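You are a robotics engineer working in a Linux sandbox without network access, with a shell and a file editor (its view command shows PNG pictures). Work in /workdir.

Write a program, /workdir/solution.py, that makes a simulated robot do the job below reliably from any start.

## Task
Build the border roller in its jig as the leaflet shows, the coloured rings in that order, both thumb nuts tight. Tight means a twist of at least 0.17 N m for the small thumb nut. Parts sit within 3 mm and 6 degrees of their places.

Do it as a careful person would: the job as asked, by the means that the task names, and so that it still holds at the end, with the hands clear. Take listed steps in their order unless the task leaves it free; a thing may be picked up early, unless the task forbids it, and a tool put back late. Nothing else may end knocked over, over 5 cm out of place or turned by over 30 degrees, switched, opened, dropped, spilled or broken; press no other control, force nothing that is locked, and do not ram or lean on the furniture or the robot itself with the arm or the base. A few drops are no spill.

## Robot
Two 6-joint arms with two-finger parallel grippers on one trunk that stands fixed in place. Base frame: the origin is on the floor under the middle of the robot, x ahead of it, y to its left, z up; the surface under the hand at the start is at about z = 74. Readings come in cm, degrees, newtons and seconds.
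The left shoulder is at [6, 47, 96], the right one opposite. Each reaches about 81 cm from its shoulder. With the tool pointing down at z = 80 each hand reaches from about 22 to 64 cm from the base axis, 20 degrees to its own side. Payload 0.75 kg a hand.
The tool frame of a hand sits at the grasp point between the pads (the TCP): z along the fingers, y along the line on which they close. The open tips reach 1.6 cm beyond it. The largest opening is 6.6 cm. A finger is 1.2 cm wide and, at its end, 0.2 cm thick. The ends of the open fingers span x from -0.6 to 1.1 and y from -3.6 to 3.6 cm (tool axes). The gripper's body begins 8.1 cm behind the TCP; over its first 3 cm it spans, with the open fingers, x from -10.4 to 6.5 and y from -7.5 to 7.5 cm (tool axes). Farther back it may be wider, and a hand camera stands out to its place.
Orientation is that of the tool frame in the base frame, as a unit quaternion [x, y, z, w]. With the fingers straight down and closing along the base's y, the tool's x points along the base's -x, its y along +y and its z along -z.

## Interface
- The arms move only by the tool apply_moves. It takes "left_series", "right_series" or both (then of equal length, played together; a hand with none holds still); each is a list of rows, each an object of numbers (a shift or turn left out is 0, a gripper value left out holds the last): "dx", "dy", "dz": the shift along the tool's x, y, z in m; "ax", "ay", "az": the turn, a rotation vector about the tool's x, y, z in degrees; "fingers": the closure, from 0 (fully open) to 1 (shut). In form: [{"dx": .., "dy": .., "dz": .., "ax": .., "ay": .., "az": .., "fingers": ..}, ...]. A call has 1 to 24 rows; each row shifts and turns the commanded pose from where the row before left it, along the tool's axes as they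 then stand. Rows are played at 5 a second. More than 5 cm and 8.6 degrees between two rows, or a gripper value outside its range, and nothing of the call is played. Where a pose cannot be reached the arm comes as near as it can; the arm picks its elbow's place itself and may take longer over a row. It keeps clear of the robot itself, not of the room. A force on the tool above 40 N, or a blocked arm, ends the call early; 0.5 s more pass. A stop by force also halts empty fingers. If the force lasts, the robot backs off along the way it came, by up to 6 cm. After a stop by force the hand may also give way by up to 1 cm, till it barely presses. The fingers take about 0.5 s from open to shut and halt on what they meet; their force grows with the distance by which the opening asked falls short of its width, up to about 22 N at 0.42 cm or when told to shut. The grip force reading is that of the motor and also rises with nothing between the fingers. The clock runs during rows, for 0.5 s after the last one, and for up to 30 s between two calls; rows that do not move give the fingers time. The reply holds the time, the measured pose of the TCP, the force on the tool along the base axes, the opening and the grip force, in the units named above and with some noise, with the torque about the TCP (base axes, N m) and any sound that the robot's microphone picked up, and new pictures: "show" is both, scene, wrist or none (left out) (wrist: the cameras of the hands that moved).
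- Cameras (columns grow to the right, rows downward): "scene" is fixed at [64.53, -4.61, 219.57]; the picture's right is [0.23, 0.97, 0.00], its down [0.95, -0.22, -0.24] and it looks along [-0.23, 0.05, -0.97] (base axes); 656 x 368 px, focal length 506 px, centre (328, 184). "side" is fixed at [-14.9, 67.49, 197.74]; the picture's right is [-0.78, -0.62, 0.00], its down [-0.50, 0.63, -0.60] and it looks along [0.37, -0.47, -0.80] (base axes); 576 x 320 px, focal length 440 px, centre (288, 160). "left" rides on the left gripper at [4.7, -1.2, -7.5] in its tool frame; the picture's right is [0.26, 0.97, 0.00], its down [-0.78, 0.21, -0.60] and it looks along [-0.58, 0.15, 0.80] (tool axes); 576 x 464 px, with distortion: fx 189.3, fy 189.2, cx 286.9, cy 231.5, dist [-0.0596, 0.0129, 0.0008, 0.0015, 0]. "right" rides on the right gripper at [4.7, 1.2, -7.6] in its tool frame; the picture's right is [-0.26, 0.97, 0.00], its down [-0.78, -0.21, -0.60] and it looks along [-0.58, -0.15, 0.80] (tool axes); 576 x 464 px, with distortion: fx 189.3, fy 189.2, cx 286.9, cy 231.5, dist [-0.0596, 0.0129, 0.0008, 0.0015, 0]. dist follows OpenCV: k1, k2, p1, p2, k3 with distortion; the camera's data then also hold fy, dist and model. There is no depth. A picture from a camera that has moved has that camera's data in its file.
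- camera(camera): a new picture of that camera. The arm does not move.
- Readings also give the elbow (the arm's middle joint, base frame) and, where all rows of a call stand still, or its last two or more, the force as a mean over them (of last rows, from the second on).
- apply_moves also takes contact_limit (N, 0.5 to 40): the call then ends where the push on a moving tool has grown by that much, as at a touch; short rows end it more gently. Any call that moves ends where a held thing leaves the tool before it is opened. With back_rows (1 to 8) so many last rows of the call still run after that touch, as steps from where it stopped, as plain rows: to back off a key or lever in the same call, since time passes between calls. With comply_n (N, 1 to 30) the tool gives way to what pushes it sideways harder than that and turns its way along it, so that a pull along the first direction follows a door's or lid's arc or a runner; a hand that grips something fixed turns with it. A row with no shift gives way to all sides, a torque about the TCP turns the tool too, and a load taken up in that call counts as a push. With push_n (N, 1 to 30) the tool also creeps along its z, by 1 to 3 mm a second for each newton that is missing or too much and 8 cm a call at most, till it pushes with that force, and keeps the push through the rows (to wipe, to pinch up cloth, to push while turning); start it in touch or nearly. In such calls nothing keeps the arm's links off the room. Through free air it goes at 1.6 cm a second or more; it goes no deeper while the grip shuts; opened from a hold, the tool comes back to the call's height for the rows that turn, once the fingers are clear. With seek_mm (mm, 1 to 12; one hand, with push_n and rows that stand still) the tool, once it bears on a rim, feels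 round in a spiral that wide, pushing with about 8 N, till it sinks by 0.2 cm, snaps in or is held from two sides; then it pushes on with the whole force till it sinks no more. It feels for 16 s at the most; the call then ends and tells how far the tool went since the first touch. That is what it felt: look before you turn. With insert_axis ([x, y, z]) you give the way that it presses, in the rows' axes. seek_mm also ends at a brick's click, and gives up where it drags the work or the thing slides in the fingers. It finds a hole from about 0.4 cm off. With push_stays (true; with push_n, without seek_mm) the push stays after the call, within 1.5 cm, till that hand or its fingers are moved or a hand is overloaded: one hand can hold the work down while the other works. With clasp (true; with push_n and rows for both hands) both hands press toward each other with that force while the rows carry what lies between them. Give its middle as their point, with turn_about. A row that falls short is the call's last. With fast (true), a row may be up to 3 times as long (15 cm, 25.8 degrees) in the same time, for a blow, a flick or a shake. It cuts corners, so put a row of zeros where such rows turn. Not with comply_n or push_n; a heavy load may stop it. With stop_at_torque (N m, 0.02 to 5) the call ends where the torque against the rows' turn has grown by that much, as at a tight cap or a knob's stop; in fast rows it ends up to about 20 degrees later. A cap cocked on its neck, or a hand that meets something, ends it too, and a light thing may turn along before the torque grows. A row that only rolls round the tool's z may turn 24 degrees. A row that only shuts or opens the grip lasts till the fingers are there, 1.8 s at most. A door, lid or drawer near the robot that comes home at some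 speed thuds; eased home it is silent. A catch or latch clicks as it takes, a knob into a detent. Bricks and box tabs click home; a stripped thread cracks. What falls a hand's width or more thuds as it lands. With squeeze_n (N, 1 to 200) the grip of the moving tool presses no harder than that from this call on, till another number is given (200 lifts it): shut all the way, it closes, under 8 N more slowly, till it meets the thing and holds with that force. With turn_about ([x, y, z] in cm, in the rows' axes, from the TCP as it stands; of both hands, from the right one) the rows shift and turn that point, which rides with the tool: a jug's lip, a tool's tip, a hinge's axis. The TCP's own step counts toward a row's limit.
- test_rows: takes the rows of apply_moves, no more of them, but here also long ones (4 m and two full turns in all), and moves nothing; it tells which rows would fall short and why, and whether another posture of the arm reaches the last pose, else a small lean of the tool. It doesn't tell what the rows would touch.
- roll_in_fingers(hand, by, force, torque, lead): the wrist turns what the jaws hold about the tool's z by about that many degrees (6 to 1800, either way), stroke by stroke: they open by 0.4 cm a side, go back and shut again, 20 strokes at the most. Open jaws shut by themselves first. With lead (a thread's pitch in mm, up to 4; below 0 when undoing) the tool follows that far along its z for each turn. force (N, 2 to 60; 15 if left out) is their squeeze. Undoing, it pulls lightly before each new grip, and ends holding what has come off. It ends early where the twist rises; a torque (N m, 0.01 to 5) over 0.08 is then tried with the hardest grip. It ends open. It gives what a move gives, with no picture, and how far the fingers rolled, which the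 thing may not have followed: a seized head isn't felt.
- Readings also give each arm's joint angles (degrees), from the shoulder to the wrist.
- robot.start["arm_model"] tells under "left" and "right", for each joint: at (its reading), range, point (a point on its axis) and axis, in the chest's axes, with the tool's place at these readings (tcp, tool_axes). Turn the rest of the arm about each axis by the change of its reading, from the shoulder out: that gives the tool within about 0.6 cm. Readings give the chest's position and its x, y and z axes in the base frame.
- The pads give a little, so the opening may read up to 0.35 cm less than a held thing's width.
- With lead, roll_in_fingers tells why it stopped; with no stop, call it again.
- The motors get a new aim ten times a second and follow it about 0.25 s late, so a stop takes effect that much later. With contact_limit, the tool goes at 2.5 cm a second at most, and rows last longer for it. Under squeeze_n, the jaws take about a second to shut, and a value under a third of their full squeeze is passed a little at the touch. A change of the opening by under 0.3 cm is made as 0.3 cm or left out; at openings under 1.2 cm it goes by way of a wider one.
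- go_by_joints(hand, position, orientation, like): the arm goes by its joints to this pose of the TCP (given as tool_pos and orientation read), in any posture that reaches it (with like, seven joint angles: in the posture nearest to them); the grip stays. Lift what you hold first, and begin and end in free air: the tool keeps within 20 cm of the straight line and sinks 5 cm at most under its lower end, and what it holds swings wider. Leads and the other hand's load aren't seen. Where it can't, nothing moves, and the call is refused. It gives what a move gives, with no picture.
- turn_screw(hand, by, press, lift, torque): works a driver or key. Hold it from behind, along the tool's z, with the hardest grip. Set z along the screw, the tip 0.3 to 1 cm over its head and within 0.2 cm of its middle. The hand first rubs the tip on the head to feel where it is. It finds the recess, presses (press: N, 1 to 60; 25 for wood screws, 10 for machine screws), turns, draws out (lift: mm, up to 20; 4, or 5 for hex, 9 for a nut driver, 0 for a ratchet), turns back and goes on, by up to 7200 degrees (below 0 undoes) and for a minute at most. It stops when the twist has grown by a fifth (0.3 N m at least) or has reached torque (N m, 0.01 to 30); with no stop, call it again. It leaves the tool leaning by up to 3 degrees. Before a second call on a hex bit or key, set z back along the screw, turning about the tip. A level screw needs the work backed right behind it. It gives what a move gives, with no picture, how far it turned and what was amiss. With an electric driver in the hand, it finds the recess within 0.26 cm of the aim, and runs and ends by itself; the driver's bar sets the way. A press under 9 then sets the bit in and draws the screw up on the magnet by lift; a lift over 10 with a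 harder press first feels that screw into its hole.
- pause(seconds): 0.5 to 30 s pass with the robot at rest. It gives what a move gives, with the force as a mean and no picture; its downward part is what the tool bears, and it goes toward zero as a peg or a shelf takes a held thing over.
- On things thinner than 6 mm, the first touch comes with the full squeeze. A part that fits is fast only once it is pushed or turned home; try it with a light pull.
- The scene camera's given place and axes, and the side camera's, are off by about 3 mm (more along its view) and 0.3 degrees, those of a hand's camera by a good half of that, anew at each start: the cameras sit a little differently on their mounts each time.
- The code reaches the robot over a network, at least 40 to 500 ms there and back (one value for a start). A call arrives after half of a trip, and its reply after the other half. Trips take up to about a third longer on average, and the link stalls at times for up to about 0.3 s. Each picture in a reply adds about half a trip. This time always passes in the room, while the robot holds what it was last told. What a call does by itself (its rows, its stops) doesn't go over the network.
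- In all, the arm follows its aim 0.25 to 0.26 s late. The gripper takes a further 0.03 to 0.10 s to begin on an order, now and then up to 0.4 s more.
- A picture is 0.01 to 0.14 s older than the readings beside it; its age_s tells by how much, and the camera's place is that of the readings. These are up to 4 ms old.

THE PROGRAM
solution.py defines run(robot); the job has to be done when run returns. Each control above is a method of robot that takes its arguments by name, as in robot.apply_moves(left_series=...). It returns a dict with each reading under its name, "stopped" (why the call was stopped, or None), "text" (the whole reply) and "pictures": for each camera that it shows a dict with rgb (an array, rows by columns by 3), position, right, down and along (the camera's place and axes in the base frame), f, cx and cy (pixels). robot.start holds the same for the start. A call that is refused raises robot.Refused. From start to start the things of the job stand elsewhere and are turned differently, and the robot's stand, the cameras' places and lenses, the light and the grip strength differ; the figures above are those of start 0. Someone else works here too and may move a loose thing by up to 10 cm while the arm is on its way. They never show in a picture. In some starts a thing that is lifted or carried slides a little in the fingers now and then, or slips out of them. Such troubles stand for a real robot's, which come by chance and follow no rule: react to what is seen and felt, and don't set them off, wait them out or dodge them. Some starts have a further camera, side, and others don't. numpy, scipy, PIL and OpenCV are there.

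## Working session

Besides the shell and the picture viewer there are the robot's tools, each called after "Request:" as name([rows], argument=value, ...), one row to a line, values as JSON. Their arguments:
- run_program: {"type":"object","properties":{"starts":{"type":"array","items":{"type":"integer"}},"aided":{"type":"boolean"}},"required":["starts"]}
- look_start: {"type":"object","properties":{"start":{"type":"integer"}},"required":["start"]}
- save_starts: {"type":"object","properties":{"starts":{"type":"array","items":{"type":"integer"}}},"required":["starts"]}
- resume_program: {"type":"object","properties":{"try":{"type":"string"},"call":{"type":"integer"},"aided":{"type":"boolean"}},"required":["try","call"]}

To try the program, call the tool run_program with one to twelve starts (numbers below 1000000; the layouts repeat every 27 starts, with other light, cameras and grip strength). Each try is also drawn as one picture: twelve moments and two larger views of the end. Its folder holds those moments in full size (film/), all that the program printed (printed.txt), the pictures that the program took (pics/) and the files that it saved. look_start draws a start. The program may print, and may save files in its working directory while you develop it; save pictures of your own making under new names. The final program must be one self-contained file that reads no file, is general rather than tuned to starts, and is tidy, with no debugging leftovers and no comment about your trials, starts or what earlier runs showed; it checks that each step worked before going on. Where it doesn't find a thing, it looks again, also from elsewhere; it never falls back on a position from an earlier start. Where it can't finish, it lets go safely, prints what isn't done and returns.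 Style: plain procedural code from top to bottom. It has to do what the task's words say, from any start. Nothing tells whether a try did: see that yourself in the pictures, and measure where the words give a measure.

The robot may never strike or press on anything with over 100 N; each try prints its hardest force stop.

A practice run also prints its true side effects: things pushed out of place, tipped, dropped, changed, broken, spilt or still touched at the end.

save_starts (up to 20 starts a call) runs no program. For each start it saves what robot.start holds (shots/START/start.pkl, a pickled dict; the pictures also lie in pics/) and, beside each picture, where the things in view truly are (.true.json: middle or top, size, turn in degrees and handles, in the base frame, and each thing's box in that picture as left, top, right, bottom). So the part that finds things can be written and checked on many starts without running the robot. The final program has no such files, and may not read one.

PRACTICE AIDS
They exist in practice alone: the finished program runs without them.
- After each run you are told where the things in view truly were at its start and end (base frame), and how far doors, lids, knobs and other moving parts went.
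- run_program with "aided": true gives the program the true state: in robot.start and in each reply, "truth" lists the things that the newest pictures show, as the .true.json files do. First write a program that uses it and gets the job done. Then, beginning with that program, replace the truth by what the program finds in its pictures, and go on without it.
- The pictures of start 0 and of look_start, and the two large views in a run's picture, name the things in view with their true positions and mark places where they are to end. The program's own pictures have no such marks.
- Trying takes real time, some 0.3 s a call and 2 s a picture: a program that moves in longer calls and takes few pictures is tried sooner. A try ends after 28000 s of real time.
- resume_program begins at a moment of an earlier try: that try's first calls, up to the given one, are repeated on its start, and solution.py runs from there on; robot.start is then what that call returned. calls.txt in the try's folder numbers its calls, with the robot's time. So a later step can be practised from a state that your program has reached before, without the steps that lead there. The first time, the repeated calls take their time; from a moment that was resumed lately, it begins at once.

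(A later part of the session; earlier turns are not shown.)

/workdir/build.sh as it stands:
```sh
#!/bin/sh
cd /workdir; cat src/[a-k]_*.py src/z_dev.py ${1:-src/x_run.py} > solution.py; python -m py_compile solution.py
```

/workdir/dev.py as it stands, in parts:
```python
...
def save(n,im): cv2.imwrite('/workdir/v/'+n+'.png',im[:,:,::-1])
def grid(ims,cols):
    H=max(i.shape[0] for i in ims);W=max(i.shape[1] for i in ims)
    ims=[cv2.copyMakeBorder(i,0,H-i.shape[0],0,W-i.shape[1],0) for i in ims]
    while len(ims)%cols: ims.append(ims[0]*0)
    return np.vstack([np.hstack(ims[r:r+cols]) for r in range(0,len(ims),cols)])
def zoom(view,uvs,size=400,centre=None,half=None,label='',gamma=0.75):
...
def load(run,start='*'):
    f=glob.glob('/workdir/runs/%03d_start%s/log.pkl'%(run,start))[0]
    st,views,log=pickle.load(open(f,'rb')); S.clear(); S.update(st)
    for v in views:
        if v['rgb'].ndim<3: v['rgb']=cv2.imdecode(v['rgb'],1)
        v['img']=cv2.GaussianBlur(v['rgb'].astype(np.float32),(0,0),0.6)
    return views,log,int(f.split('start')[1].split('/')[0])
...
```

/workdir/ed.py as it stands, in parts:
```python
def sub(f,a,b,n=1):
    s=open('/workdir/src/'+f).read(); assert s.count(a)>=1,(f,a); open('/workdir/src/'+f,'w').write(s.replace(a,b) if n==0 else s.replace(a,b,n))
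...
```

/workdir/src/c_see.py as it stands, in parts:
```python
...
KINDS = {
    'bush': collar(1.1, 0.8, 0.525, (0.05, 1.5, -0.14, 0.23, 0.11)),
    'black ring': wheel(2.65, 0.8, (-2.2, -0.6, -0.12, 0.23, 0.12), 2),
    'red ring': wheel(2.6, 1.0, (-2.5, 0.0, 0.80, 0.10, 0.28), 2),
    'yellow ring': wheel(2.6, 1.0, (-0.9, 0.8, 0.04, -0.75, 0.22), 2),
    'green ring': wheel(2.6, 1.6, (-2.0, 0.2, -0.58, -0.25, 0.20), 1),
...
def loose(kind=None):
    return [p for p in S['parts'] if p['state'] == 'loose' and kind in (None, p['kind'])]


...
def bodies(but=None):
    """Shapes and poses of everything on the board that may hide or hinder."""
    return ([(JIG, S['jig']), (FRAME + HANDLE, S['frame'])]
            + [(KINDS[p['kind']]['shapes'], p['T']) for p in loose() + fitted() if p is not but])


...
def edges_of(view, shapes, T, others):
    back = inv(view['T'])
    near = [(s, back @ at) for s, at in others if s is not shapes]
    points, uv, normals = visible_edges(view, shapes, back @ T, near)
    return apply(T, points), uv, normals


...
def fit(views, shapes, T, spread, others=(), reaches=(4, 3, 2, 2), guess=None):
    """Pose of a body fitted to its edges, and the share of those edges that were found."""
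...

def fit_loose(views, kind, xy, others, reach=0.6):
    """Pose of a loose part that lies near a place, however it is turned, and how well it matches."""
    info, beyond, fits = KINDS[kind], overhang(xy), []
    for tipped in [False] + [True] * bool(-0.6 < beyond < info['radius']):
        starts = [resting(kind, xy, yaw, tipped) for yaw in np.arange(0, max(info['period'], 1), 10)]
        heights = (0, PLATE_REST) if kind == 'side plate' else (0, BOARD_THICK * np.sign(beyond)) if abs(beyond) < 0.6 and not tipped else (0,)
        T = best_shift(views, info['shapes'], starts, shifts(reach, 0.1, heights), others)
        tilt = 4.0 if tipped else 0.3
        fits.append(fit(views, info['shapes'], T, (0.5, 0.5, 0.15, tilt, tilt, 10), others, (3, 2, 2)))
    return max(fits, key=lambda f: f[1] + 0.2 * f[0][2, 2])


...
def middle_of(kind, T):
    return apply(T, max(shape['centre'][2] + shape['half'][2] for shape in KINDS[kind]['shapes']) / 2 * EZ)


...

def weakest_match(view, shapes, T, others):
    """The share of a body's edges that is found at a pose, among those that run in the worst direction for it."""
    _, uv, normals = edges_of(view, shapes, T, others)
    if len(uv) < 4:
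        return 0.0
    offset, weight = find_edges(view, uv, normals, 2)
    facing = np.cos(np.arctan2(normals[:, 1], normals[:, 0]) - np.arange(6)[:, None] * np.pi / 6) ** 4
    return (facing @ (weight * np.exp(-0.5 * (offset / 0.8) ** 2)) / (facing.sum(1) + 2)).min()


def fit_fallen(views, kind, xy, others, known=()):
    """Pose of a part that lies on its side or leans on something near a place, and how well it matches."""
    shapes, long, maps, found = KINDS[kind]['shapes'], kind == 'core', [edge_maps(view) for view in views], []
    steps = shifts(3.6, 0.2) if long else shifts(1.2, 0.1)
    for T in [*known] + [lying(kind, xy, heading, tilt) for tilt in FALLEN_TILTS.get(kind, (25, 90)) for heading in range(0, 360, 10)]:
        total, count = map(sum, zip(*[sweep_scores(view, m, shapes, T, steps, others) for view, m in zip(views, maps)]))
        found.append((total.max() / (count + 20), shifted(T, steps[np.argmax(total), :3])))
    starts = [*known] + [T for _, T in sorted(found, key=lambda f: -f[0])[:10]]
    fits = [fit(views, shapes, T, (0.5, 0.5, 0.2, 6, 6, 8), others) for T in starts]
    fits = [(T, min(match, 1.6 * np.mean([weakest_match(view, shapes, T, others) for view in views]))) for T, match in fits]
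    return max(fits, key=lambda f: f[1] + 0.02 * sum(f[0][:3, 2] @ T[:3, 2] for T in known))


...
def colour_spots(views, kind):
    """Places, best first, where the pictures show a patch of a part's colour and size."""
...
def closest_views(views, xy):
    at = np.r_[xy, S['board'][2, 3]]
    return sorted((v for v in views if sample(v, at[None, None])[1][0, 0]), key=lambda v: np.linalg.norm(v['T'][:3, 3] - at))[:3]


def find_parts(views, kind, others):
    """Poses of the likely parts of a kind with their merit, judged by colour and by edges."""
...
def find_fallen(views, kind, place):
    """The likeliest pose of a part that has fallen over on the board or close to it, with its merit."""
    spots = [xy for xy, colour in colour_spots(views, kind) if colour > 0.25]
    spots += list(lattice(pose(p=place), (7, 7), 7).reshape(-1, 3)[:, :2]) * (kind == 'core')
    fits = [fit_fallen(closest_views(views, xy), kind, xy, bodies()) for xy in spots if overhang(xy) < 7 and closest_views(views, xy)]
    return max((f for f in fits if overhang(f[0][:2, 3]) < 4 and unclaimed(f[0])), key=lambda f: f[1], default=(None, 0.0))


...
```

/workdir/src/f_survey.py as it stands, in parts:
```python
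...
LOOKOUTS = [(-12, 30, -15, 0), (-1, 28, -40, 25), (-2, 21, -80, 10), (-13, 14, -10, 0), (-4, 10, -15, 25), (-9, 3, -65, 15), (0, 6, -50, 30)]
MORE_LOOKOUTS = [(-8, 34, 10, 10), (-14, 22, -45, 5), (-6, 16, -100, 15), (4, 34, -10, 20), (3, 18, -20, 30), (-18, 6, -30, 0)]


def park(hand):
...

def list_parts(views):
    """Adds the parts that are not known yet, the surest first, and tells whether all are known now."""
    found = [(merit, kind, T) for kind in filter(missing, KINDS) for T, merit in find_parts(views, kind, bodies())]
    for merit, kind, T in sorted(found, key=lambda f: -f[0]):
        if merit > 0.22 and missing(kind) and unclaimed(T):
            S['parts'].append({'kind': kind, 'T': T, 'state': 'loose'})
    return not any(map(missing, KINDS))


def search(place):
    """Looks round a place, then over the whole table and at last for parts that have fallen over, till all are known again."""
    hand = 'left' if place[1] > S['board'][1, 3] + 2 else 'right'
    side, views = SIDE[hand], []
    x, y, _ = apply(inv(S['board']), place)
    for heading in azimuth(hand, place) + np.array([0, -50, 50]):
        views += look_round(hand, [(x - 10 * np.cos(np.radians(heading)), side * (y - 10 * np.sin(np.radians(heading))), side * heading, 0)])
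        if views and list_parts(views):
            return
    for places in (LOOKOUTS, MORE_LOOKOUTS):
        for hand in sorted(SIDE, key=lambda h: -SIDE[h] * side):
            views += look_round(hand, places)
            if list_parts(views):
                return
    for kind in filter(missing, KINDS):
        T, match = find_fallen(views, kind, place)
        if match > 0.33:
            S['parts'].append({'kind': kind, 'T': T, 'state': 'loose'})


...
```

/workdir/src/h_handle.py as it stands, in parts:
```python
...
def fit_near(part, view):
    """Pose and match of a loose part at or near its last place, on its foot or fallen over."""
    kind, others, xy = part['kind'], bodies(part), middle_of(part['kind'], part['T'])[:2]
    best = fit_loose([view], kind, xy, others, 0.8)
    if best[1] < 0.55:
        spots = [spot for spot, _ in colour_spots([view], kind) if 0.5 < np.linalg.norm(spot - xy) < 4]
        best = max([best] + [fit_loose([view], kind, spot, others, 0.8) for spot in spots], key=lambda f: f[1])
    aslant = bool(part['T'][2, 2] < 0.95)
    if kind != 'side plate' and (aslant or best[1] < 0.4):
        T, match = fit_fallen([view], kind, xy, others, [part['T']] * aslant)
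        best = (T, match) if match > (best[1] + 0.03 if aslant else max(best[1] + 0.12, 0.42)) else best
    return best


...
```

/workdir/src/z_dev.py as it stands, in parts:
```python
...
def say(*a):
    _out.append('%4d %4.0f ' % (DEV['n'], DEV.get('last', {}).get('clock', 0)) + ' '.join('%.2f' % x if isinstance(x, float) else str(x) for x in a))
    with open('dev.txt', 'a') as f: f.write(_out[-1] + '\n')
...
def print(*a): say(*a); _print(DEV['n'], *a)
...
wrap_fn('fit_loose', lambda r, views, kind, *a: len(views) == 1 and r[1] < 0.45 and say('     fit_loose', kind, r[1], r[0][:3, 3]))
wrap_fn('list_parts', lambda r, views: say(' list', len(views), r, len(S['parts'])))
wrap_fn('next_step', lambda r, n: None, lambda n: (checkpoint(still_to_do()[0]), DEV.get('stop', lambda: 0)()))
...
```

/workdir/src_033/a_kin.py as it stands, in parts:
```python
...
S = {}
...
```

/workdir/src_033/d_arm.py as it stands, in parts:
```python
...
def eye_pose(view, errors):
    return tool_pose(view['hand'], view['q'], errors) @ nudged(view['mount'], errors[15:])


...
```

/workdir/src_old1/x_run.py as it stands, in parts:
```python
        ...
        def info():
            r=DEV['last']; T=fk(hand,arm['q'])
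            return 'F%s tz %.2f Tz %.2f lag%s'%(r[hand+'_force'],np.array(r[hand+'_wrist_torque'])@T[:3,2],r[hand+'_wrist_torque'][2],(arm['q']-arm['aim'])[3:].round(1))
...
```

```bash
cd /workdir && cat src/i_stack.py src/j_nuts.py src/k_main.py
```

```text
# ---------------------------------------------------------------- putting parts on the axle

def held_pose(hand):
    return tool_pose(hand) @ S[hand]['grip']


def level_of(hand):
    """The height of the held part's foot in the jig."""
    return apply(inv(S['jig']), held_pose(hand)[:3, 3])[2]


def target(hand, level):
    """The pose of the held part when it is right over its seat at a height in the frame."""
    kind = S[hand]['part']['kind']
    seat = next_seat(kind)
    seat[2, 3] = level
    return like_before(S['frame'] @ seat, S[hand]['chosen'], free_turn(kind))


def steer(hand, poses, pace, show=False):
    """Takes the held part through some poses in one call."""
    tools = [tool_pose(hand)] + [T @ inv(S[hand]['grip']) for T in poses]
    return follow(hand, [q for A, B in zip(tools, tools[1:]) for q in line(hand, A, B, pace)], show=show)


def align(hand, T, within, degrees, tries):
    """Brings the held part to a pose by the readings."""
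    for _ in range(tries):
        miss = between(held_pose(hand), T)
        if abs(miss[5]) > degrees or np.linalg.norm(miss[3:5]) > 1.2 or np.linalg.norm(miss[:3]) > 0.6:
            steer(hand, [T], 0.7)
        elif np.linalg.norm(miss[:2]) > within or abs(miss[2]) > 0.1:
            follow(hand, [trim(hand, miss[:3], 0.8)])
        else:
            break


def dip(hand, depth):
    """Lowers the tool by the shoulder joint alone, which keeps it closest to a straight way."""
    q = S[hand]['q']
    turn = np.degrees(depth / levers(hand, q)[2]) * np.eye(6)[1]
    follow(hand, [q + turn * share for share in (0.35, 0.7, 1.0)])


def peck(hand, edge, aside):
    """Lowers the held part lightly on the edge that it has to pass."""
    easy = edge > catch_levels(S[hand]['part']['kind'])[-1]
    align(hand, nudged(target(hand, edge + 0.25), aside), 0.08 if easy else 0.04, 1.0, 6)
    S[hand]['touching'] = True
    dip(hand, level_of(hand) - edge + 0.45)
    if 0.1 < edge - level_of(hand) < 0.5:
        dip(hand, 0.35)


def tipped(T, low, degrees, along, height):
    """A pose tipped down toward a level direction, and shifted along it and upward."""
    return nudged(T, np.r_[along * low + height * EZ, degrees * np.cross(EZ, low)])


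def low_corner(hand, goal, tilt):
    """The direction of the corner that the hand can tip the held ring toward, if any; away from the frame's post is best."""
    arm = S[hand]
    pieces, points = hand_pieces(arm['width']), obstacles(arm['part'])
    ways = sorted((goal[:3, :3] @ rot(EZ, turn) @ EX for turn in range(45, 360, 90)), key=lambda way: -way @ S['frame'][:3, 1])
    merit, low = max(((min(rate(hand, tipped(goal, way, tilt, 0, 0.2) @ inv(arm['grip']), 1, pieces, points), 0.2), way) for way in ways),
                     key=lambda o: o[0])
    return low if merit > 0 else None


def hook(hand, edge, aside, tilt):
    """Tips the held ring, dips its low corner past the core's, draws the two corners together and rights it."""
    goal, gap, over, hover = nudged(target(hand, edge), aside), 0.04 + 0.011 * tilt, 0.03 + 0.007 * tilt, 0.018 * tilt - 0.1
    low = low_corner(hand, goal, tilt)
    if low is None:
        peck(hand, edge, aside)
        return
    align(hand, tipped(goal, low, tilt, gap, hover + 0.45), 0.08, 1.5, 4)
    S[hand]['touching'] = True
    for stage in ([(tilt, gap, hover)], [(tilt, -over, hover)], [(7, -over, -0.1)], [(0, -over / 2, -0.4), (0, 0, -0.65)]):
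        steer(hand, [tipped(goal, low, *step) for step in stage], 0.2)
    if 0.1 < edge - level_of(hand) < 0.5:
        take_aim(hand)
        dip(hand, 0.5)


def seek(hand, edge, aside):
    """Lets the robot feel round on the edge that the held part has to pass."""
    arm = S[hand]
    align(hand, nudged(target(hand, edge + 0.4), aside), 0.08, 1.0, 4)
    below = joints_for(hand, shifted(tool_pose(hand), -2 * EZ))
    arm['touching'] = True
    send(hand, [arm['aim']] * 3, push_n=2, seek_mm=3, insert_axis=unit((inv(fk(hand, arm['q'])) @ fk(hand, below))[:3, 3]).tolist())


def is_past(hand, edge):
    """Whether the held part is past an edge and upright, first by the readings and then by a picture."""
    if edge - level_of(hand) < 0.42:
        return False
    see_held(hand, look(hand), bodies())
    return edge - level_of(hand) > 0.25 and held_pose(hand)[2, 2] > np.cos(np.radians(8))


def pass_edge(hand, edge):
    """Tries in turn, measuring anew each time, till the held part has passed an edge."""
    arm = S[hand]
    kind = arm['part']['kind']
    for attempt in range(12):
        ahead, left = S['chance'].normal(size=2) * min(attempt / 4, 1) * [0.06, 0.04]
        aside = np.r_[rot(EZ, heading_of(tool_pose(hand))) @ [ahead + 0.05 * (not keyed(kind)), left, 0], 0, 0, 0]
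        if attempt in ((7, 11) if keyed(kind) else (3, 7, 11)):
            seek(hand, edge, aside)
        elif keyed(kind):
            hook(hand, edge, aside, 22 if attempt % 2 else 10)
        else:
            peck(hand, edge, aside)
        if is_past(hand, edge):
            return
        lift(hand, edge + 0.4 - level_of(hand), 0.3)
        arm['touching'] = False
        see_work(hand, steer(hand, [target(hand, edge + 0.5 if edge == SHOULDER else THREAD_TOP + 0.8)], 0.7, show=True))
    raise Trouble('the %s does not go on' % kind)


def seat_views(kind):
    """Pictures of the next seat from several sides, taken one by one as they are asked for."""
    seat = S['frame'] @ pose(p=[*next_seat(kind)[:2, 3], THREAD_TOP + 1.5])
    for hand in sorted(SIDE, key=lambda h: np.linalg.norm(seat[:3, 3] - shoulder(h))):
        for turn in (-25, 25):
            T = shifted(grasp('bush', azimuth(hand, seat[:3, 3]) + turn, 35), seat[:3, 3])
            if ease(hand, T) > 0.1:
                use(hand)
                yield travel(hand, T, FULL_OPENING, show=True)


def check_seat(part, first_views=()):
    """Looks whether a part has got down to its seat, from further sides if in doubt; if not, it stays a loose part."""
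    kind, seat = part['kind'], next_seat(part['kind'])
    part['T'] = like_before(S['frame'] @ seat, part['T'], free_turn(kind))
    found = []
    for view in chain(first_views, seat_views(kind)):
        see_work(view['hand'], view)
        T, match = find_on_axle(part, view)
        at, colour = inv(S['frame']) @ T, colour_match(view, kind, T, bodies(part)) * (kind != 'bush')
        found.append((max(0.7 * match, np.sqrt(match * colour)) * (at[2, 3] > seat[2, 3] - 0.5), at))
        if found[-1][0] > 0.38 and at[2, 3] < seat[2, 3] + 0.35:
            break
    surety, at = max(found, key=lambda f: f[0], default=(0.0, seat))
    part['T'] = S['frame'] @ at
    if surety < 0.33:
        lose(part)
        raise Trouble('the %s is not on the frame' % kind)
    if at[2, 3] > seat[2, 3] + 0.35:
        part['stuck'] = True
        raise Trouble('the %s is not down on its seat' % kind)
    part.update(state='fitted', seat=seat if keyed(kind) else like_before(seat, at, free_turn(kind)))
    move_frame(S['frame'])


def put_on(hand):
    """Threads the held part on, lets it down as far as the hand can follow and lets go."""
    arm = S[hand]
    part = arm['part']
    kind = part['kind']
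    merit, arm['chosen'] = best_turn(hand, part, inv(arm['grip']))
    if merit <= 0:
        raise Trouble('the %s sits badly in the fingers' % kind)
    see_work(hand, travel(hand, target(hand, THREAD_TOP + 1.0) @ inv(arm['grip']), show=True))
    for edge in catch_levels(kind):
        pass_edge(hand, edge)
    depth = level_of(hand) - release_level(kind, inv(arm['grip']))
    if depth > 0.1:
        glide(hand, shifted(tool_pose(hand), -depth * S['frame'][:3, 2]), 0.5)
    rise = THREAD_TOP + 1.2 - level_of(hand)
    let_go(hand)
    check_seat(part, [lift(hand, max(rise, 1.0), show=True)])


# ---------------------------------------------------------------- tightening the nuts

NUT_LEAN = 38
TIGHT_TWIST = 0.17


def nut_grasp(nut, heading, above=0.0):
    """The tool's pose round a nut at a heading, some way above where it grips."""
    x, y, z = nut['seat'][:3, 3]
    return shifted(grasp('nut', heading, NUT_LEAN), apply(S['frame'], [x, y, max(z, NUT_TIGHT) - 0.05 + above]))


def stroke_ends(hand, nut):
    """The headings between which a hand can swing round a nut, clockwise from the first to the second."""
    pieces, points, middle, ends = hand_pieces(wide('nut')), obstacles(nut), azimuth(hand, nut['T'][:3, 3]), []
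    for way in (1, -1):
        turn = 0
        while turn < 60 and rate(hand, nut_grasp(nut, middle + way * (turn + 5)), 2.5, pieces, points) > 0.2:
            turn += 5
        ends.append(middle + way * turn)
    return ends


def swing(hand, nut, start, end, show=False):
    """Swings the tool round a nut from one heading to another; it sinks a little as it goes clockwise."""
    headings, middle = start + (end - start) * eased(int(abs(end - start) / 6) + 1), azimuth(hand, nut['T'][:3, 3])
    return follow(hand, [joints_for(hand, nut_grasp(nut, heading, (heading - middle - 60) / 1500)) for heading in headings], show=show)


def feel_twists(hand, nut, first, last, idle=0.0):
    """Makes a stroke in steps that ends early on a tight nut; gives the twists beyond the idle one and the heading reached."""
    stops, twists = np.linspace(first, last, int((first - last) / 9) + 2), []
    for start, end in zip(stops, stops[1:]):
        swing(hand, nut, start, end)
        twists.append(S[hand]['twist'] - idle)
        if twists[-1] > TIGHT_TWIST + 0.11 or any(twist > TIGHT_TWIST for twist in twists[:-4]):
            break
    return np.array(twists), end


def see_nut(nut, view):
    """Measures the work, and how far a nut is still above the side plate."""
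    see_work(view['hand'], view)
    start = S['frame'] @ pose(p=[*nut['seat'][:2, 3], (NUT_TIGHT + NUT_LOOSE) / 2])
    T, match = fit_upright(view, nut, [start], shifts(0, 1, np.arange(-0.5, 0.51, 0.04)))
    if match < 0.25:
        raise Trouble('a nut is not to be seen on its thread')
    nut['seat'][2, 3] = apply(inv(S['frame']), T[:3, 3])[2]
    return nut['seat'][2, 3] - NUT_TIGHT


def tighten(nut):
    """Turns a nut down stroke by stroke, till it is seen on the plate and has twice taken the twist that makes it tight."""
    hand = max(SIDE, key=lambda h: np.subtract(*stroke_ends(h, nut)))
    arm, (first, last) = S[hand], stroke_ends(hand, nut)
    if first - last < 35:
        raise Trouble('no hand can turn a nut')
    use(hand)
    gap = see_nut(nut, travel(hand, nut_grasp(nut, first, 3.0), wide('nut'), show=True))
    take_aim(hand)
    glide(hand, nut_grasp(nut, first), 0.6)
    twists, end = feel_twists(hand, nut, first, last)
    idle, turned, firm = np.percentile(twists, 75), 0, 0
    for stroke in range(int(3600 / (first - last))):
        view = swing(hand, nut, end, first, show=stroke % 3 == 0 or gap < 0.15)
        gap = see_nut(nut, view) if view else gap
        if gap < 0.15 and firm > 1:
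            nut['tight'] = True
            lift(hand, 3.5)
            return
        if turned > 1100:
            break
        settle(hand, nut_grasp(nut, first), 0.18, 2)
        arm['touching'] = True
        set_fingers(hand, 0)
        if not holds(hand, 'nut'):
            raise Trouble('the fingers missed a nut')
        if gap < 0.15:
            twists, end = feel_twists(hand, nut, first, last, idle)
            turned, firm = turned + first - end, firm + (twists.max() > TIGHT_TWIST)
        else:
            swing(hand, nut, first, last)
            end = last
        let_go(hand)
    raise Trouble('a nut does not get tight')


# ---------------------------------------------------------------- the job

def free_hands():
    """Empties the hands after a setback: what they hold is set down, and what has slipped out is looked for."""
    for hand in SIDE:
        arm = S[hand]
        part, arm['touching'] = arm['part'], False
        if part and holds(hand, part['kind']):
            put_down(hand, free_spot(hand, part, inv(arm['grip'])))
        elif part or arm['shut']:
            let_go(hand)
            if part and not over_seat(part):
                lose(part)


def still_to_do():
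    nuts = sum(nut.get('tight', False) for nut in fitted('nut'))
    return ['fit the ' + kind for kind in ORDER[len(fitted()):]] + ['tighten a nut'] * (2 - nuts)


def fit_next(kind):
    """Fits a part of a kind; one that is found nowhere on the table is looked for on the axle."""
    if missing(kind):
        S['parts'].append({'kind': kind, 'T': S['frame'] @ next_seat(kind), 'state': 'loose'})
    unchecked = [part for part in on_axle(kind) if not part.pop('stuck', False)]
    if unchecked:
        check_seat(unchecked[0])
    else:
        put_on(fetch(kind))


def next_step(setbacks):
    """Puts right what a setback has left, and then clears the ground behind the jig, tightens a nut or fits the next part."""
    free_hands()
    if S['astray']:
        find_board_again()
    if S['missed'] is not None or any(map(missing, ORDER[len(fitted()):][:1])):
        place, S['missed'] = S['missed'], None
        search(S['board'][:3, 3] if place is None else place)
    awkward = hemmed_in() if len(fitted()) == 2 and setbacks < 6 else []
    slack = [nut for nut in fitted('nut') if not nut.get('tight')]
    if awkward:
        relocate(awkward[0])
    elif slack:
        tighten(slack[0])
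    else:
        fit_next(ORDER[len(fitted())])


def clear_hands():
    """Lets go of everything and takes both hands away from the work."""
    for step in [free_hands] + [lambda h=hand: (let_go(h), lift(h, 3), park(h)) for hand in SIDE if abs(tool_pose(hand)[1, 3]) < 45]:
        try:
            step()
        except Trouble as trouble:
            print('While clearing the hands:', trouble)


def run(robot):
    S.clear()
    S.update(robot=robot, parts=[], missed=None, astray=False, chance=np.random.default_rng(0))
    for hand in SIDE:
        S[hand] = {'errors': np.zeros(len(ERROR_SPREAD)), 'learnt': np.zeros((2, 6)), 'part': None, 'touching': False, 'shut': False}
    note(robot.start)
    try:
        survey()
    except Trouble as trouble:
        print('Not done, because %s: %s.' % (trouble, ', '.join(still_to_do())))
        return
    work()


def work():
    setbacks = 0
    for _ in range(80):
        if not still_to_do() or setbacks > 9:
            break
        try:
            next_step(setbacks)
            setbacks = 0
        except Trouble as trouble:
            print('Setback:', trouble)
            setbacks += 1
    clear_hands()
    print('Not done: %s.' % ', '.join(still_to_do()) if still_to_do() else 'The roller is built and both nuts are tight.')
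```

```bash
cd /workdir && for s in 1 9 12; do echo "== $s"; grep -v "low \|past " runs/036_start$s/dev.txt | cut -c1-190 | head -70; done
```

```text
== 1
  20   56      fit_loose black ring 0.21 [ 23.26 -33.59  73.99]
  20   56  list 14 True 14
  21   79      again 0.58 [-0.05 -0.    0.16  0.17  0.3  -1.17]
  23   82      again 0.54 [ 0.03  0.05 -0.09 -0.23 -0.    2.47]
  28   89      held 0.54 [ 0.06  0.11 -0.16 -0.11 -0.57  0.37]
  28   89  took 1.92 32.60 [ 0.09  0.11 -0.15 -0.04 -0.77  0.31]
  33  102 toppled core [35.47 23.84 77.9 ] [0.38 0.92 0.01]
  33  102 CP core real 114
  34  107      fit_loose core 0.12 [39.5  30.67 74.83]
  34  107      fit_loose core 0.19 [36.89 25.7  74.9 ]
  34  107      fit_loose core 0.18 [26.08 38.03 73.97]
  34  107      fit_loose core 0.22 [26.74 18.46 74.02]
  34  107      fit_loose core 0.20 [26.48 21.8  73.99]
  34  107      fit_loose core 0.17 [27.72 35.03 74.03]
  34  107      fit_loose core 0.18 [26.5  28.73 74.01]
  34  107  list 1 False 13
  35  111      fit_loose core 0.20 [26.48 21.8  73.99]
  35  111      fit_loose core 0.20 [26.63 16.64 74.01]
  35  111      fit_loose core 0.09 [28.06 15.42 73.98]
  35  111      fit_loose core 0.19 [38.73 -2.28 74.89]
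  35  111  list 2 False 13
  37  119  list 3 False 13
  44  140  list 10 False 13
  52  168  list 17 False 13
  59  196  list 23 False 13
  66  226  list 29 False 13
  66  226  fallen core 0.62 (array([37.77, 27.8 , 76.32]), array([ 0.39,  0.91, -0.16]))
  69  266      fit_loose core 0.24 [37.17 27.68 74.88]
  69  266      fit_loose core 0.25 [37.95 30.88 75.  ]
  69  266      fit_fallen core 0.60 [37.48 27.97 76.54] [ 0.38  0.91 -0.16]
  69  266      again 0.60 [-0.27  0.16  0.24  4.42 10.82 -1.48]
  71  271      fit_loose core 0.43 [37.51 28.01 74.86]
  71  271      fit_loose core 0.21 [38.79 30.23 74.95]
  71  271      fit_fallen core 0.67 [37.46 27.99 76.58] [ 0.38  0.91 -0.16]
  71  271      again 0.67 [-0.    0.01  0.04 -0.31 -0.49  0.26]
  76  282      held 0.61 [ 0.01  0.01 -0.01  0.04  0.14  0.12]
  76  282  took 1.92 32.50 [-0.01  0.01  0.04  0.09  0.25  0.05]
  78  290      held 0.61 [-0.12  0.11  0.36 -0.38 -2.51 -0.24]
  83  298      again 0.64 [-0.11 -0.07  0.06 -0.08 -0.04 -0.74]
  83  298  put down left [38.6 -7.8 74.9]
  87  312      again 0.71 [ 0.11  0.08 -0.01 -0.07 -0.01  0.  ]
  89  314      again 0.78 [ 0.   -0.02  0.08 -0.04  0.03 -0.  ]
  96  323      held 0.63 [-0.06 -0.09 -0.05  0.35  0.53 -0.3 ]
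  96  323  took 2.22 32.10 [-0.01 -0.09  0.02 -0.01  0.62  0.01]
 101  336 toppled nut [ 40.45 -28.88  76.76] [ 0.92 -0.33  0.21]
 101  336 CP nut real 471
 102  340      fit_loose nut 0.24 [ 41.8  -29.1   74.89]
 102  340      fit_loose nut 0.21 [ 64.2  -10.99  74.06]
 102  340  list 1 False 13
 103  343      fit_loose nut 0.21 [ 64.2  -10.99  74.06]
 103  343      fit_loose nut 0.22 [46.64 -5.05 74.89]
 103  343      fit_loose nut 0.24 [47.48 -1.99 74.91]
 103  343  list 2 True 14
 106  356      again 0.70 [-0.01  0.07 -0.16 -0.03 -0.03 -0.  ]
 108  358      again 0.68 [ 0.02 -0.03 -0.04 -0.02  0.07 -0.  ]
 115  367      held 0.66 [-0.01  0.11  0.01 -0.23 -0.35  0.19]
 115  367  took 2.07 33.00 [ 0.07  0.11  0.06 -0.23 -0.15 -0.05]
 120  380 toppled bush [37.62 25.5  76.74] [0.96 0.18 0.22]
 120  380 CP bush real 507
 121  385      fit_loose bush 0.17 [39.08 25.11 74.89]
 121  385      fit_loose bush 0.15 [24.32 39.84 74.01]
 121  385      fit_loose bush 0.06 [68.81 24.6  74.  ]
 121  385      fit_loose bush 0.05 [69.17 19.93 74.  ]
 121  385      fit_loose bush 0.05 [69.05 18.24 74.  ]
 121  385      fit_loose bush 0.03 [70.94  5.98 74.01]
 121  385      fit_loose bush 0.04 [69.59 14.31 74.  ]
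 121  385  list 1 False 13
 122  388      fit_loose bush 0.08 [37.39 -0.7  74.9 ]
 122  388      fit_loose bush 0.06 [68.81 24.6  74.  ]
 122  388      fit_loose bush 0.05 [69.17 19.93 74.  ]
== 9
  20   58  list 14 True 14
  21   83      again 0.73 [-0.   -0.08 -0.07 -0.32  0.2   0.75]
  23   86      again 0.57 [-0.02  0.04  0.04  0.11  0.24  2.36]
  31   96      held 0.50 [-0.01 -0.01 -0.01  0.32  0.24  0.12]
  31   96  took 1.91 32.80 [ 0.05 -0.01  0.    0.45  0.09  0.01]
  36  109 toppled core [39.42 32.84 77.86] [0.83 0.52 0.19]
  36  109 CP core real 129
  37  113      fit_loose core 0.18 [43.52 34.52 74.92]
  37  113      fit_loose core 0.17 [46.72 36.98 74.88]
  37  113      fit_loose core 0.37 [26.34 18.61 74.01]
  37  113      fit_loose core 0.41 [26.4  27.22 74.01]
  37  113      fit_loose core 0.20 [23.13  5.87 74.  ]
  37  113      fit_loose core 0.41 [26.38 23.09 73.96]
  37  113      fit_loose core 0.36 [26.61 45.32 73.97]
  37  113  list 1 True 14
  39  122      again 0.71 [ 0.01  0.07  0.11  0.01 -0.08 -0.  ]
  41  125      again 0.71 [-0.    0.01  0.01 -0.04 -0.04  0.  ]
  46  132      held 0.64 [-0.02  0.   -0.02  0.04 -0.13 -0.03]
  46  132  took 2.26 33.40 [-0.04  0.    0.06  0.1  -0.3   0.09]
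  51  145 toppled nut [ 43.1  -11.19  76.84] [-1.   -0.08  0.03]
  51  145 CP nut real 158
  53  152      fit_loose nut 0.34 [ 42.18 -11.67  74.88]
  53  152      fit_loose nut 0.35 [58.17 -1.34 74.89]
  53  152      fit_loose nut 0.24 [46.87  1.06 74.94]
  53  152  list 1 True 14
  55  159      again 0.68 [ 0.12 -0.01  0.05 -0.01  0.08  0.  ]
  57  162      again 0.71 [-0.05  0.   -0.02  0.08  0.06 -0.  ]
  61  168      held 0.77 [ 0.    0.02 -0.11  0.24 -0.65 -0.21]
  61  168  took 2.08 33.30 [-0.04  0.02 -0.1   0.27 -0.41 -0.36]
  67  186 toppled bush [35.47 -9.09 76.78] [ 0.18 -0.97  0.19]
  67  186 CP bush real 189
  69  194      fit_loose bush 0.16 [36.75  5.77 74.9 ]
  69  194      fit_loose bush 0.21 [36.14 -9.04 74.89]
  69  194      fit_loose bush 0.07 [67.63 -8.58 74.  ]
  69  194      fit_loose bush 0.06 [67.93 -5.73 74.  ]
  69  194      fit_loose bush 0.06 [68.49 -3.5  73.99]
  69  194      fit_loose bush 0.05 [69.41  1.98 74.  ]
  69  194      fit_loose bush 0.05 [70.79 15.78 73.99]
  69  194  list 1 False 13
  70  197      fit_loose bush 0.16 [36.75  5.77 74.9 ]
  70  197      fit_loose bush 0.26 [23.74  2.4  73.99]
  70  197      fit_loose bush 0.04 [ 67.18 -10.78  74.01]
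  70  197  list 2 False 13
  71  203  list 3 False 13
  78  226  list 10 False 13
  86  253  list 17 False 13
  93  281  list 23 False 13
 100  310  list 29 False 13
 100  310  fallen bush 0.00 False
 102  324 CP end real 327
== 12
  20   59  list 14 True 14
  21   82      again 0.61 [ 0.03  0.04  0.13  0.02  0.21 -0.09]
  23   86      again 0.57 [-0.01 -0.01 -0.06 -0.03 -0.08  0.03]
  28   93      held 0.58 [-0.01  0.   -0.02 -0.44 -0.07 -0.35]
  28   93  took 1.92 29.10 [-0.13  0.   -0.02 -6.03 -0.45 -7.41]
  32  103 toppled core [40.59  9.18 77.76] [0.5  0.79 0.35]
  32  103 CP core real 131
  33  108      fit_loose core 0.22 [43.93  9.31 74.87]
  33  108      fit_loose core 0.24 [45.32 16.06 74.91]
  33  108      fit_loose core 0.13 [27.38  1.13 73.99]
  33  108      fit_loose core 0.24 [35.   40.8  74.57]
  33  108      fit_loose core 0.10 [64.01 33.61 73.96]
  33  108      fit_loose core 0.14 [64.67 13.08 74.  ]
  33  108  list 1 False 13
  34  113      fit_loose core 0.23 [35.6   0.04 74.89]
  34  113      fit_loose core 0.17 [63.64 26.91 74.56]
  34  113      fit_loose core 0.12 [64.93 17.58 74.02]
  34  113      fit_loose core 0.13 [27.38  1.13 73.99]
  34  113  list 2 False 13
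  35  119  list 3 False 13
  42  142  list 10 False 13
  50  171  list 17 False 13
  57  200  list 23 False 13
  64  231  list 29 False 13
  64  231  fallen core 0.60 (array([43.34, 13.18, 77.15]), array([ 0.54,  0.84, -0.03]))
  64  231  move core 0.53 left [41.06  9.6  77.27]
  67  272      fit_loose core 0.41 [44.85 15.59 74.87]
  67  272      fit_loose core 0.30 [41.41 10.04 74.91]
  67  272      fit_fallen core 0.70 [43.28 13.13 76.9 ] [ 0.53  0.85 -0.03]
  67  272      again 0.70 [-0.05 -0.06 -0.25  0.02  0.09  0.2 ]
  69  277      fit_fallen core 0.64 [43.27 13.12 76.86] [ 0.53  0.85 -0.04]
  69  277 Setback: the core has moved
  72  294      again 0.62 [ 0.08 -0.13 -0.15  0.03 -0.04 -0.  ]
  74  297      again 0.73 [-0.    0.02  0.08  0.05 -0.   -0.  ]
  78  303      held 0.61 [-0.01  0.   -0.02 -0.13  0.2   0.11]
  78  303  took 2.28 29.00 [-0.02  0.   -0.02 -0.12  0.21 -0.16]
  83  315 toppled nut [ 44.09 -24.41  76.83] [-0.23 -0.97  0.09]
  83  315 CP nut real 460
  85  322      fit_loose nut 0.34 [ 43.66 -25.47  74.9 ]
  85  322  list 1 True 14
  88  333      again 0.75 [ 0.04 -0.02 -0.02 -0.02 -0.    0.  ]
  90  336      again 0.77 [-0.03 -0.07 -0.01  0.05  0.03 -0.  ]
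  98  345 trouble the fingers missed the bush
  98  345 CP bush real 488
 100  353      fit_loose bush 0.38 [28.34 28.97 73.98]
 100  353      fit_loose bush 0.21 [19.37 43.54 74.01]
 100  353      fit_loose bush 0.14 [43.38  5.57 74.94]
 100  353  list 1 True 14
 102  358 CP end real 496
```

```bash
cd /workdir && cat dev.py ov.py t53.py | head -120
```

```text
import pickle,sys,json,glob,time
for _f in sorted(glob.glob('/workdir/src/[a-k]_*.py')): exec(compile(open(_f).read(),_f,'exec'))
from scipy.optimize import least_squares
np.set_printoptions(linewidth=200,suppress=True,precision=2,legacy='1.25')
def save(n,im): cv2.imwrite('/workdir/v/'+n+'.png',im[:,:,::-1])
def grid(ims,cols):
    H=max(i.shape[0] for i in ims);W=max(i.shape[1] for i in ims)
    ims=[cv2.copyMakeBorder(i,0,H-i.shape[0],0,W-i.shape[1],0) for i in ims]
    while len(ims)%cols: ims.append(ims[0]*0)
    return np.vstack([np.hstack(ims[r:r+cols]) for r in range(0,len(ims),cols)])
def zoom(view,uvs,size=400,centre=None,half=None,label='',gamma=0.75):
    if not isinstance(uvs,list): uvs=[uvs]
    if centre is None or half is None: al=np.concatenate(uvs)
    if centre is None: centre=(al.min(0)+al.max(0))/2
    if half is None: half=max((al.max(0)-al.min(0)).max()/2+10,20)
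    sc=size/2/half
    A=np.array([[sc,0,size/2-sc*centre[0]],[0,sc,size/2-sc*centre[1]]])
    im=cv2.warpAffine(view['rgb'],A,(size,size),flags=cv2.INTER_CUBIC)
    im=(255*(im/255.)**gamma).astype(np.uint8)
    for uv,col in zip(uvs,[(0,255,0),(255,0,255),(0,255,255),(255,255,0),(255,128,0)]*4):
        for u,v in uv@A[:,:2].T+A[:,2]:
            if abs(u)<3000 and abs(v)<3000: cv2.circle(im,(int(round(u)),int(round(v))),1,col,-1)
    cv2.putText(im,str(label),(3,13),0,0.45,(255,255,0),1)
    return im
def load(run,start='*'):
    f=glob.glob('/workdir/runs/%03d_start%s/log.pkl'%(run,start))[0]
    st,views,log=pickle.load(open(f,'rb')); S.clear(); S.update(st)
    for v in views:
        if v['rgb'].ndim<3: v['rgb']=cv2.imdecode(v['rgb'],1)
        v['img']=cv2.GaussianBlur(v['rgb'].astype(np.float32),(0,0),0.6)
    return views,log,int(f.split('start')[1].split('/')[0])
def truth(s): return json.load(open(f'/workdir/shots/{s%27}/pics/000_scene.true.json'))['things']
exec(open('dev.py').read())
# ov.py run start size half n... : overlay of see_work fit
DEV={}
V,log,s=load(int(sys.argv[1]),sys.argv[2]); size,half=int(sys.argv[3]),int(sys.argv[4])
ims=[]
for n in sys.argv[5:]:
    plain=n.endswith('p'); n=int(n.rstrip('p'))
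    v=[v for v in V if v['n']==n][0]; S.clear(); S.update(pickle.loads(pickle.dumps(v['S']))); hand=v['hand']
    see_work(hand,v); arm=S[hand]
    held=[(KINDS[arm['part']['kind']]['shapes'],arm['part']['T'])] if arm['part'] else []
    uvs=[edges_of(v,FRAME,S['frame'],bodies()+held)[1]]+[edges_of(v,s_,T,bodies()+held)[1] for s_,T in held]+[np.concatenate([edges_of(v,KINDS[p['kind']]['shapes'],p['T'],bodies()+held)[1] for p in fitted()]+[np.zeros((0,2))])]
    ims.append(zoom(v,[] if plain else uvs,size,np.array([287,175.]),half,n))
save('a',grid(ims,min(len(ims),1600//size)))
from dev import *
import re
cases=[(33,0,'core',list(range(59,91)),None)]
for f in sorted(glob.glob('runs/035_start*/dev.txt')):
    s=int(f.split('start')[1].split('/')[0]); k=None
    for l in open(f):
        w=l.split()
        if w[2]=='toppled': k=w[3]
        if w[2]=='views': cases.append((35,s,k,eval(l[l.index('['):]),None))
ims=[]
ff=fit_fallen
def fit_fallen(views,kind,xy,others,known=()):
    r=ff(views,kind,xy,others,known); OUT.append('%.2f'%r[1]); return r
for run,s,k,ns,_ in cases:
    if k not in sys.argv[1:]: continue
    V,log,_=load(run,s); vs=[v for v in V if v['n'] in ns]; S.clear(); S.update(vs[0]['S'])
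    t=time.time(); OUT=[]
    place=S['missed'] if S['missed'] is not None else np.array([55.,15,80])
    T,m=find_fallen(vs,k,place)
    print(run,s,k,'%.2f'%m,T is not None and (middle_of(k,T),T[:3,2]),' '.join(OUT),'%.1f s'%(time.time()-t))
    if T is not None:
        for v in closest_views(vs,T[:2,3])[:2]:
            uv=edges_of(v,KINDS[k]['shapes'],T,bodies())[1]
            if len(uv): ims.append(zoom(v,uv,260,label='%d %s %d'%(s,k,v['n'])))
save('a',grid(ims,6))
```

```bash
cd /workdir && cat > t55.py <<'EOF'
from dev import *
# merits of candidates for a missing kind in single views of run 036
ims=[]
for s,n,k in [(9,37,'core'),(9,53,'nut'),(1,103,'nut'),(12,85,'nut'),(9,69,'bush'),(12,69,'core')]:
    V,log,_=load(36,s); v=[v for v in V if v['n']==n][0]; S.clear(); S.update(pickle.loads(pickle.dumps(v['S'])))
    if n==69 and s==12:
        p=loose('core')[0]; T,m=fit_loose([v],'core',middle_of('core',p['T'])[:2],bodies(p),0.8); c=[(T,m)]
    else: c=sorted(find_parts([v],k,bodies()),key=lambda f:-f[1])
    print(s,n,k,[(T[:3,3].round(1),round(float(m),2)) for T,m in c])
    uv=edges_of(v,KINDS[k]['shapes'],c[0][0],[])[1]
    ims.append(zoom(v,uv,400,label='%d %s %d'%(s,k,n),half=None if k!='core' else 120))
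save('a',grid(ims,3))
EOF
python t55.py
```

```text
9 37 core [(array([26.4, 27.1, 74. ]), 0.25), (array([26.3, 18.6, 74. ]), 0.22), (array([26.4, 23.2, 74. ]), 0.19), (array([43.5, 34.5, 74.9]), 0.13), (array([46.8, 37.1, 74.9]), 0.12), (array([23.2,  6.3, 74. ]), 0.09)]
9 53 nut [(array([ 42.2, -11.7,  74.9]), 0.28), (array([58.2, -1.3, 74.9]), 0.26), (array([46.9,  1.1, 74.9]), 0.09)]
1 103 nut [(array([ 41.8, -29.1,  74.9]), 0.24), (array([46.6, -5. , 74.9]), 0.11), (array([47.5, -2. , 74.9]), 0.09)]
12 85 nut [(array([ 43.7, -25.5,  74.9]), 0.27)]
9 69 bush [(array([36.7,  5.8, 74.9]), 0.14), (array([36.1, -9.1, 74.9]), 0.14), (array([67.6, -8.6, 74. ]), 0.04), (array([68.5, -3.6, 74. ]), 0.02), (array([67.9, -5.8, 74. ]), 0.02), (array([69.4,  2. , 74. ]), 0.02), (array([70.8, 15.8, 74. ]), 0.02)]
12 69 core [(array([43.3, 13.2, 74.9]), 0.63)]
```

View /workdir/v/a.png

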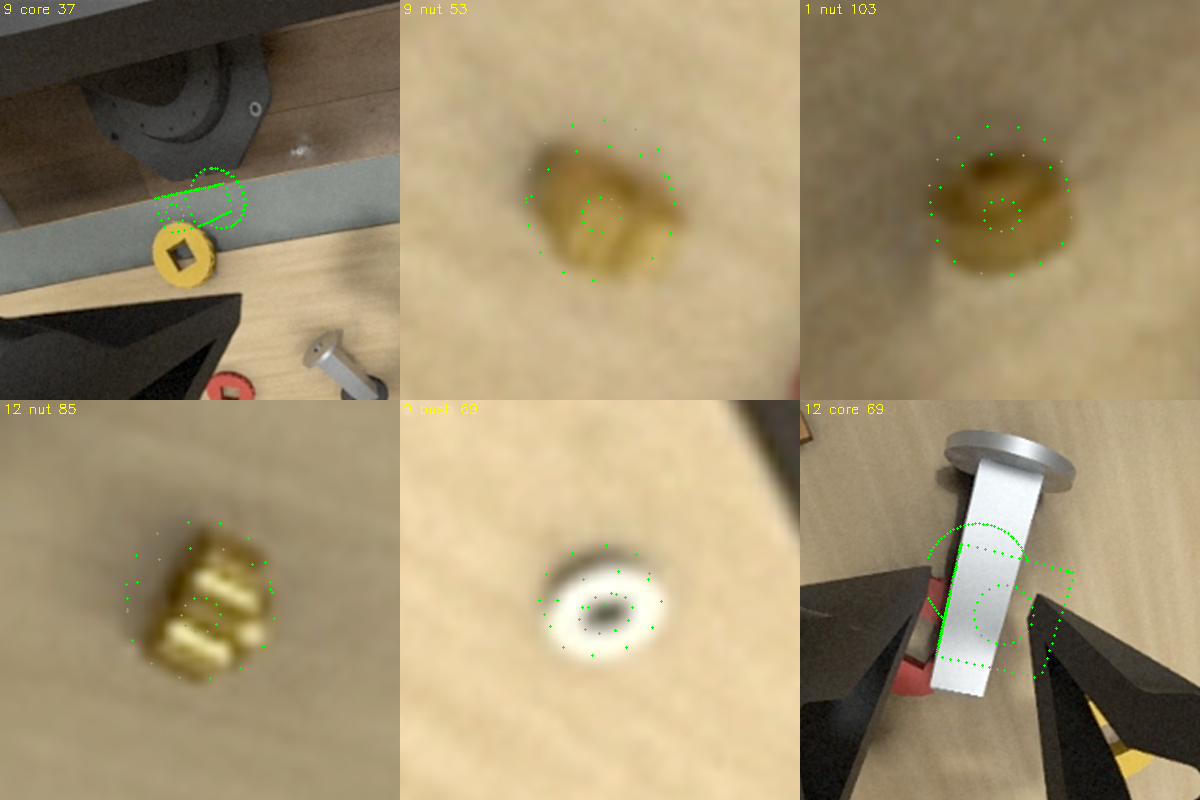

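```bash
cd /workdir && cat > t56.py <<'EOF'
from dev import *
import re
# balanced match of true upright cores in the close looks of run 033, and of the false ones
for f in sorted(glob.glob('runs/033_start*/dev.txt')):
    s=int(f.split('start')[1].split('/')[0]); ns=[]; on=False
    for l in open(f):
        w=l.split()
        if len(w)>3 and w[2] in('plan','move'): on=w[3]=='core'
        if len(w)>3 and w[2]=='again' and on: ns.append(int(w[0]))
    V,log,_=load(33,s); out=[]
    for n in ns[:4]:
        v=[v for v in V if v['n']==n][0]; S.clear(); S.update(pickle.loads(pickle.dumps(v['S'])))
        if not loose('core'): continue
        p=loose('core')[0]; T,m=fit_loose([v],'core',p['T'][:2,3],bodies(p),0.8)
        out.append('%.2f/%.2f'%(m,1.6*weakest_match(v,KINDS['core']['shapes'],T,bodies(p))))
    v=[v for v in V if v['n']==ns[0]][0]; S.clear(); S.update(pickle.loads(pickle.dumps(v['S']))); p=loose('core')[0]
    vs=closest_views(V[:14],p['T'][:2,3]); T,m=fit_loose(vs,'core',p['T'][:2,3],bodies(p),0.8)
    print(s,out,'survey %.2f/%.2f'%(m,1.6*np.mean([weakest_match(v,KINDS['core']['shapes'],T,bodies(p)) for v in vs])))
for s,n,xy in [(9,37,(26.4,27.1)),(9,37,(26.3,18.6)),(12,69,(43.3,13.2)),(12,67,(44.85,15.59)),(1,71,(37.5,28))]:
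    V,log,_=load(36,s); v=[v for v in V if v['n']==n][0]; S.clear(); S.update(pickle.loads(pickle.dumps(v['S'])))
    p=(loose('core')+[None])[0]; T,m=fit_loose([v],'core',xy,bodies(p),0.8)
    print('false',s,n,'%.2f/%.2f'%(m,1.6*weakest_match(v,KINDS['core']['shapes'],T,bodies(p))))
EOF
python t56.py
```

```text
0 ['0.68/0.87', '0.55/0.78'] survey 0.23/0.22
16 ['0.60/0.92', '0.38/0.58'] survey 0.29/0.28
17 ['0.72/0.94', '0.65/0.88'] survey 0.38/0.31
18 ['0.41/0.62', '0.61/0.88'] survey 0.22/0.23
19 ['0.70/0.95', '0.67/0.84'] survey 0.30/0.34
21 ['0.60/0.76', '0.65/0.80'] survey 0.20/0.22
23 ['0.70/1.03', '0.67/0.99'] survey 0.20/0.28
24 ['0.57/0.88', '0.64/0.88'] survey 0.30/0.30
25 ['0.67/0.93', '0.62/0.78'] survey 0.25/0.24
5 ['0.44/0.71', '0.55/0.90'] survey 0.13/0.16
6 ['0.44/0.81', '0.37/0.57'] survey 0.31/0.27
7 ['0.61/0.90', '0.60/0.85'] survey 0.30/0.31
false 9 37 0.42/0.24
false 9 37 0.39/0.17
false 12 69 0.63/0.42
false 12 67 0.45/0.32
false 1 71 0.32/0.35
```

```bash
cd /workdir && cat > e5.py <<'EOF'
from ed import *
f='src/c_see.py'
old_weak=open(f).read()
i=old_weak.index('def weakest_match'); j=old_weak.index('def fit_fallen')
weak=old_weak[i:j]
sub(f,weak,'')
sub(f,'def fit_loose(',weak+'''def balanced(views, shapes, T, match, others):
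    """A fitted pose and its match, marked down where the edges that were found all run one way."""
    return T, min(match, 1.6 * np.mean([weakest_match(view, shapes, T, others) for view in views]))


def fit_loose(''')
sub(f,'''        fits.append(fit(views, info['shapes'], T, (0.5, 0.5, 0.15, tilt, tilt, 10), others, (3, 2, 2)))
''','''        found = fit(views, info['shapes'], T, (0.5, 0.5, 0.15, tilt, tilt, 10), others, (3, 2, 2))
        fits.append(balanced(views, info['shapes'], *found, others) if kind == 'core' else found)
''')
sub(f,'''    fits = [fit(views, shapes, T, (0.5, 0.5, 0.2, 6, 6, 8), others) for T in starts]
    fits = [(T, min(match, 1.6 * np.mean([weakest_match(view, shapes, T, others) for view in views]))) for T, match in fits]
''','''    fits = [balanced(views, shapes, *fit(views, shapes, T, (0.5, 0.5, 0.2, 6, 6, 8), others), others) for T in starts]
''')
sub(f,"    spots = [xy for xy, colour in colour_spots(views, kind) if colour > 0.25]\n","    spots = [xy for xy, _ in colour_spots(views, kind)]\n")
f='src/f_survey.py'
sub(f,'''def list_parts(views):''','''def list_parts(views, least=0.22):''')
sub(f,"if merit > 0.22 and missing","if merit > least and missing")
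sub(f,"if views and list_parts(views):","if views and list_parts(views, SURE):")
sub(f,"""            if list_parts(views):
                return
""","""            if list_parts(views, SURE):
                return
""")
sub(f,"""        if match > 0.33:
            S['parts'].append({'kind': kind, 'T': T, 'state': 'loose'})
""","""        if match > SURE:
            S['parts'].append({'kind': kind, 'T': T, 'state': 'loose'})
    list_parts(views)
""")
sub(f,"(-18, 6, -30, 0)]\n","(-18, 6, -30, 0)]\nSURE = 0.33\n")
sub('src/h_handle.py',"(aslant or best[1] < 0.4)","(aslant or best[1] < 0.5)")
sub('src/z_dev.py',"lambda r, views: say(' list'","lambda r, views, *a: say(' list'")
EOF
python e5.py && cat > t57.py <<'EOF'
from dev import *
# survey merits (lowest true, highest spare) with calibrated views
for f in sorted(glob.glob('runs/03[13]_start*/dev.txt')):
    run=int(f[5:8]); s=int(f.split('start')[1].split('/')[0])
    V,log,_=load(run,s)
    k=[i for i,v in enumerate(V) if v['S']['parts']][0]
    S.clear(); S.update(pickle.loads(pickle.dumps(V[k]['S']))); known=S['parts']; S['parts']=[]
    vs=V[:k]
    for v in vs: v['T']=eye_pose(v,S[v['hand']]['errors'])
    out=[]
    for kind in ['core']:
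        c=find_parts(vs,kind,bodies())
        tr=[m for T,m in c if any(p['kind']==kind and np.linalg.norm((p['T']-T)[:2,3])<1 for p in known)]
        fa=[m for T,m in c if not any(p['kind']==kind and np.linalg.norm((p['T']-T)[:2,3])<1 for p in known)]
        out.append('%s true %s false %.2f'%(kind,np.round(tr,2),max(fa+[0])))
    print(run,s,k,out,flush=True)
EOF
time python t57.py
```

```text
Traceback (most recent call last):
  File "/workdir/e5.py", line 6, in <module>
    sub(f,weak,'')
    ~~~^^^^^^^^^^^
  File "/workdir/ed.py", line 2, in sub
    s=open('/workdir/src/'+f).read(); assert s.count(a)>=1,(f,a); open('/workdir/src/'+f,'w').write(s.replace(a,b) if n==0 else s.replace(a,b,n))
      ~~~~^^^^^^^^^^^^^^^^^^^
FileNotFoundError: [Errno 2] No such file or directory: '/workdir/src/src/c_see.py'
python3.13: can't open file '/workdir/t57.py': [Errno 2] No such file or directory

real	0m0.014s
user	0m0.013s
sys	0m0.000s
```

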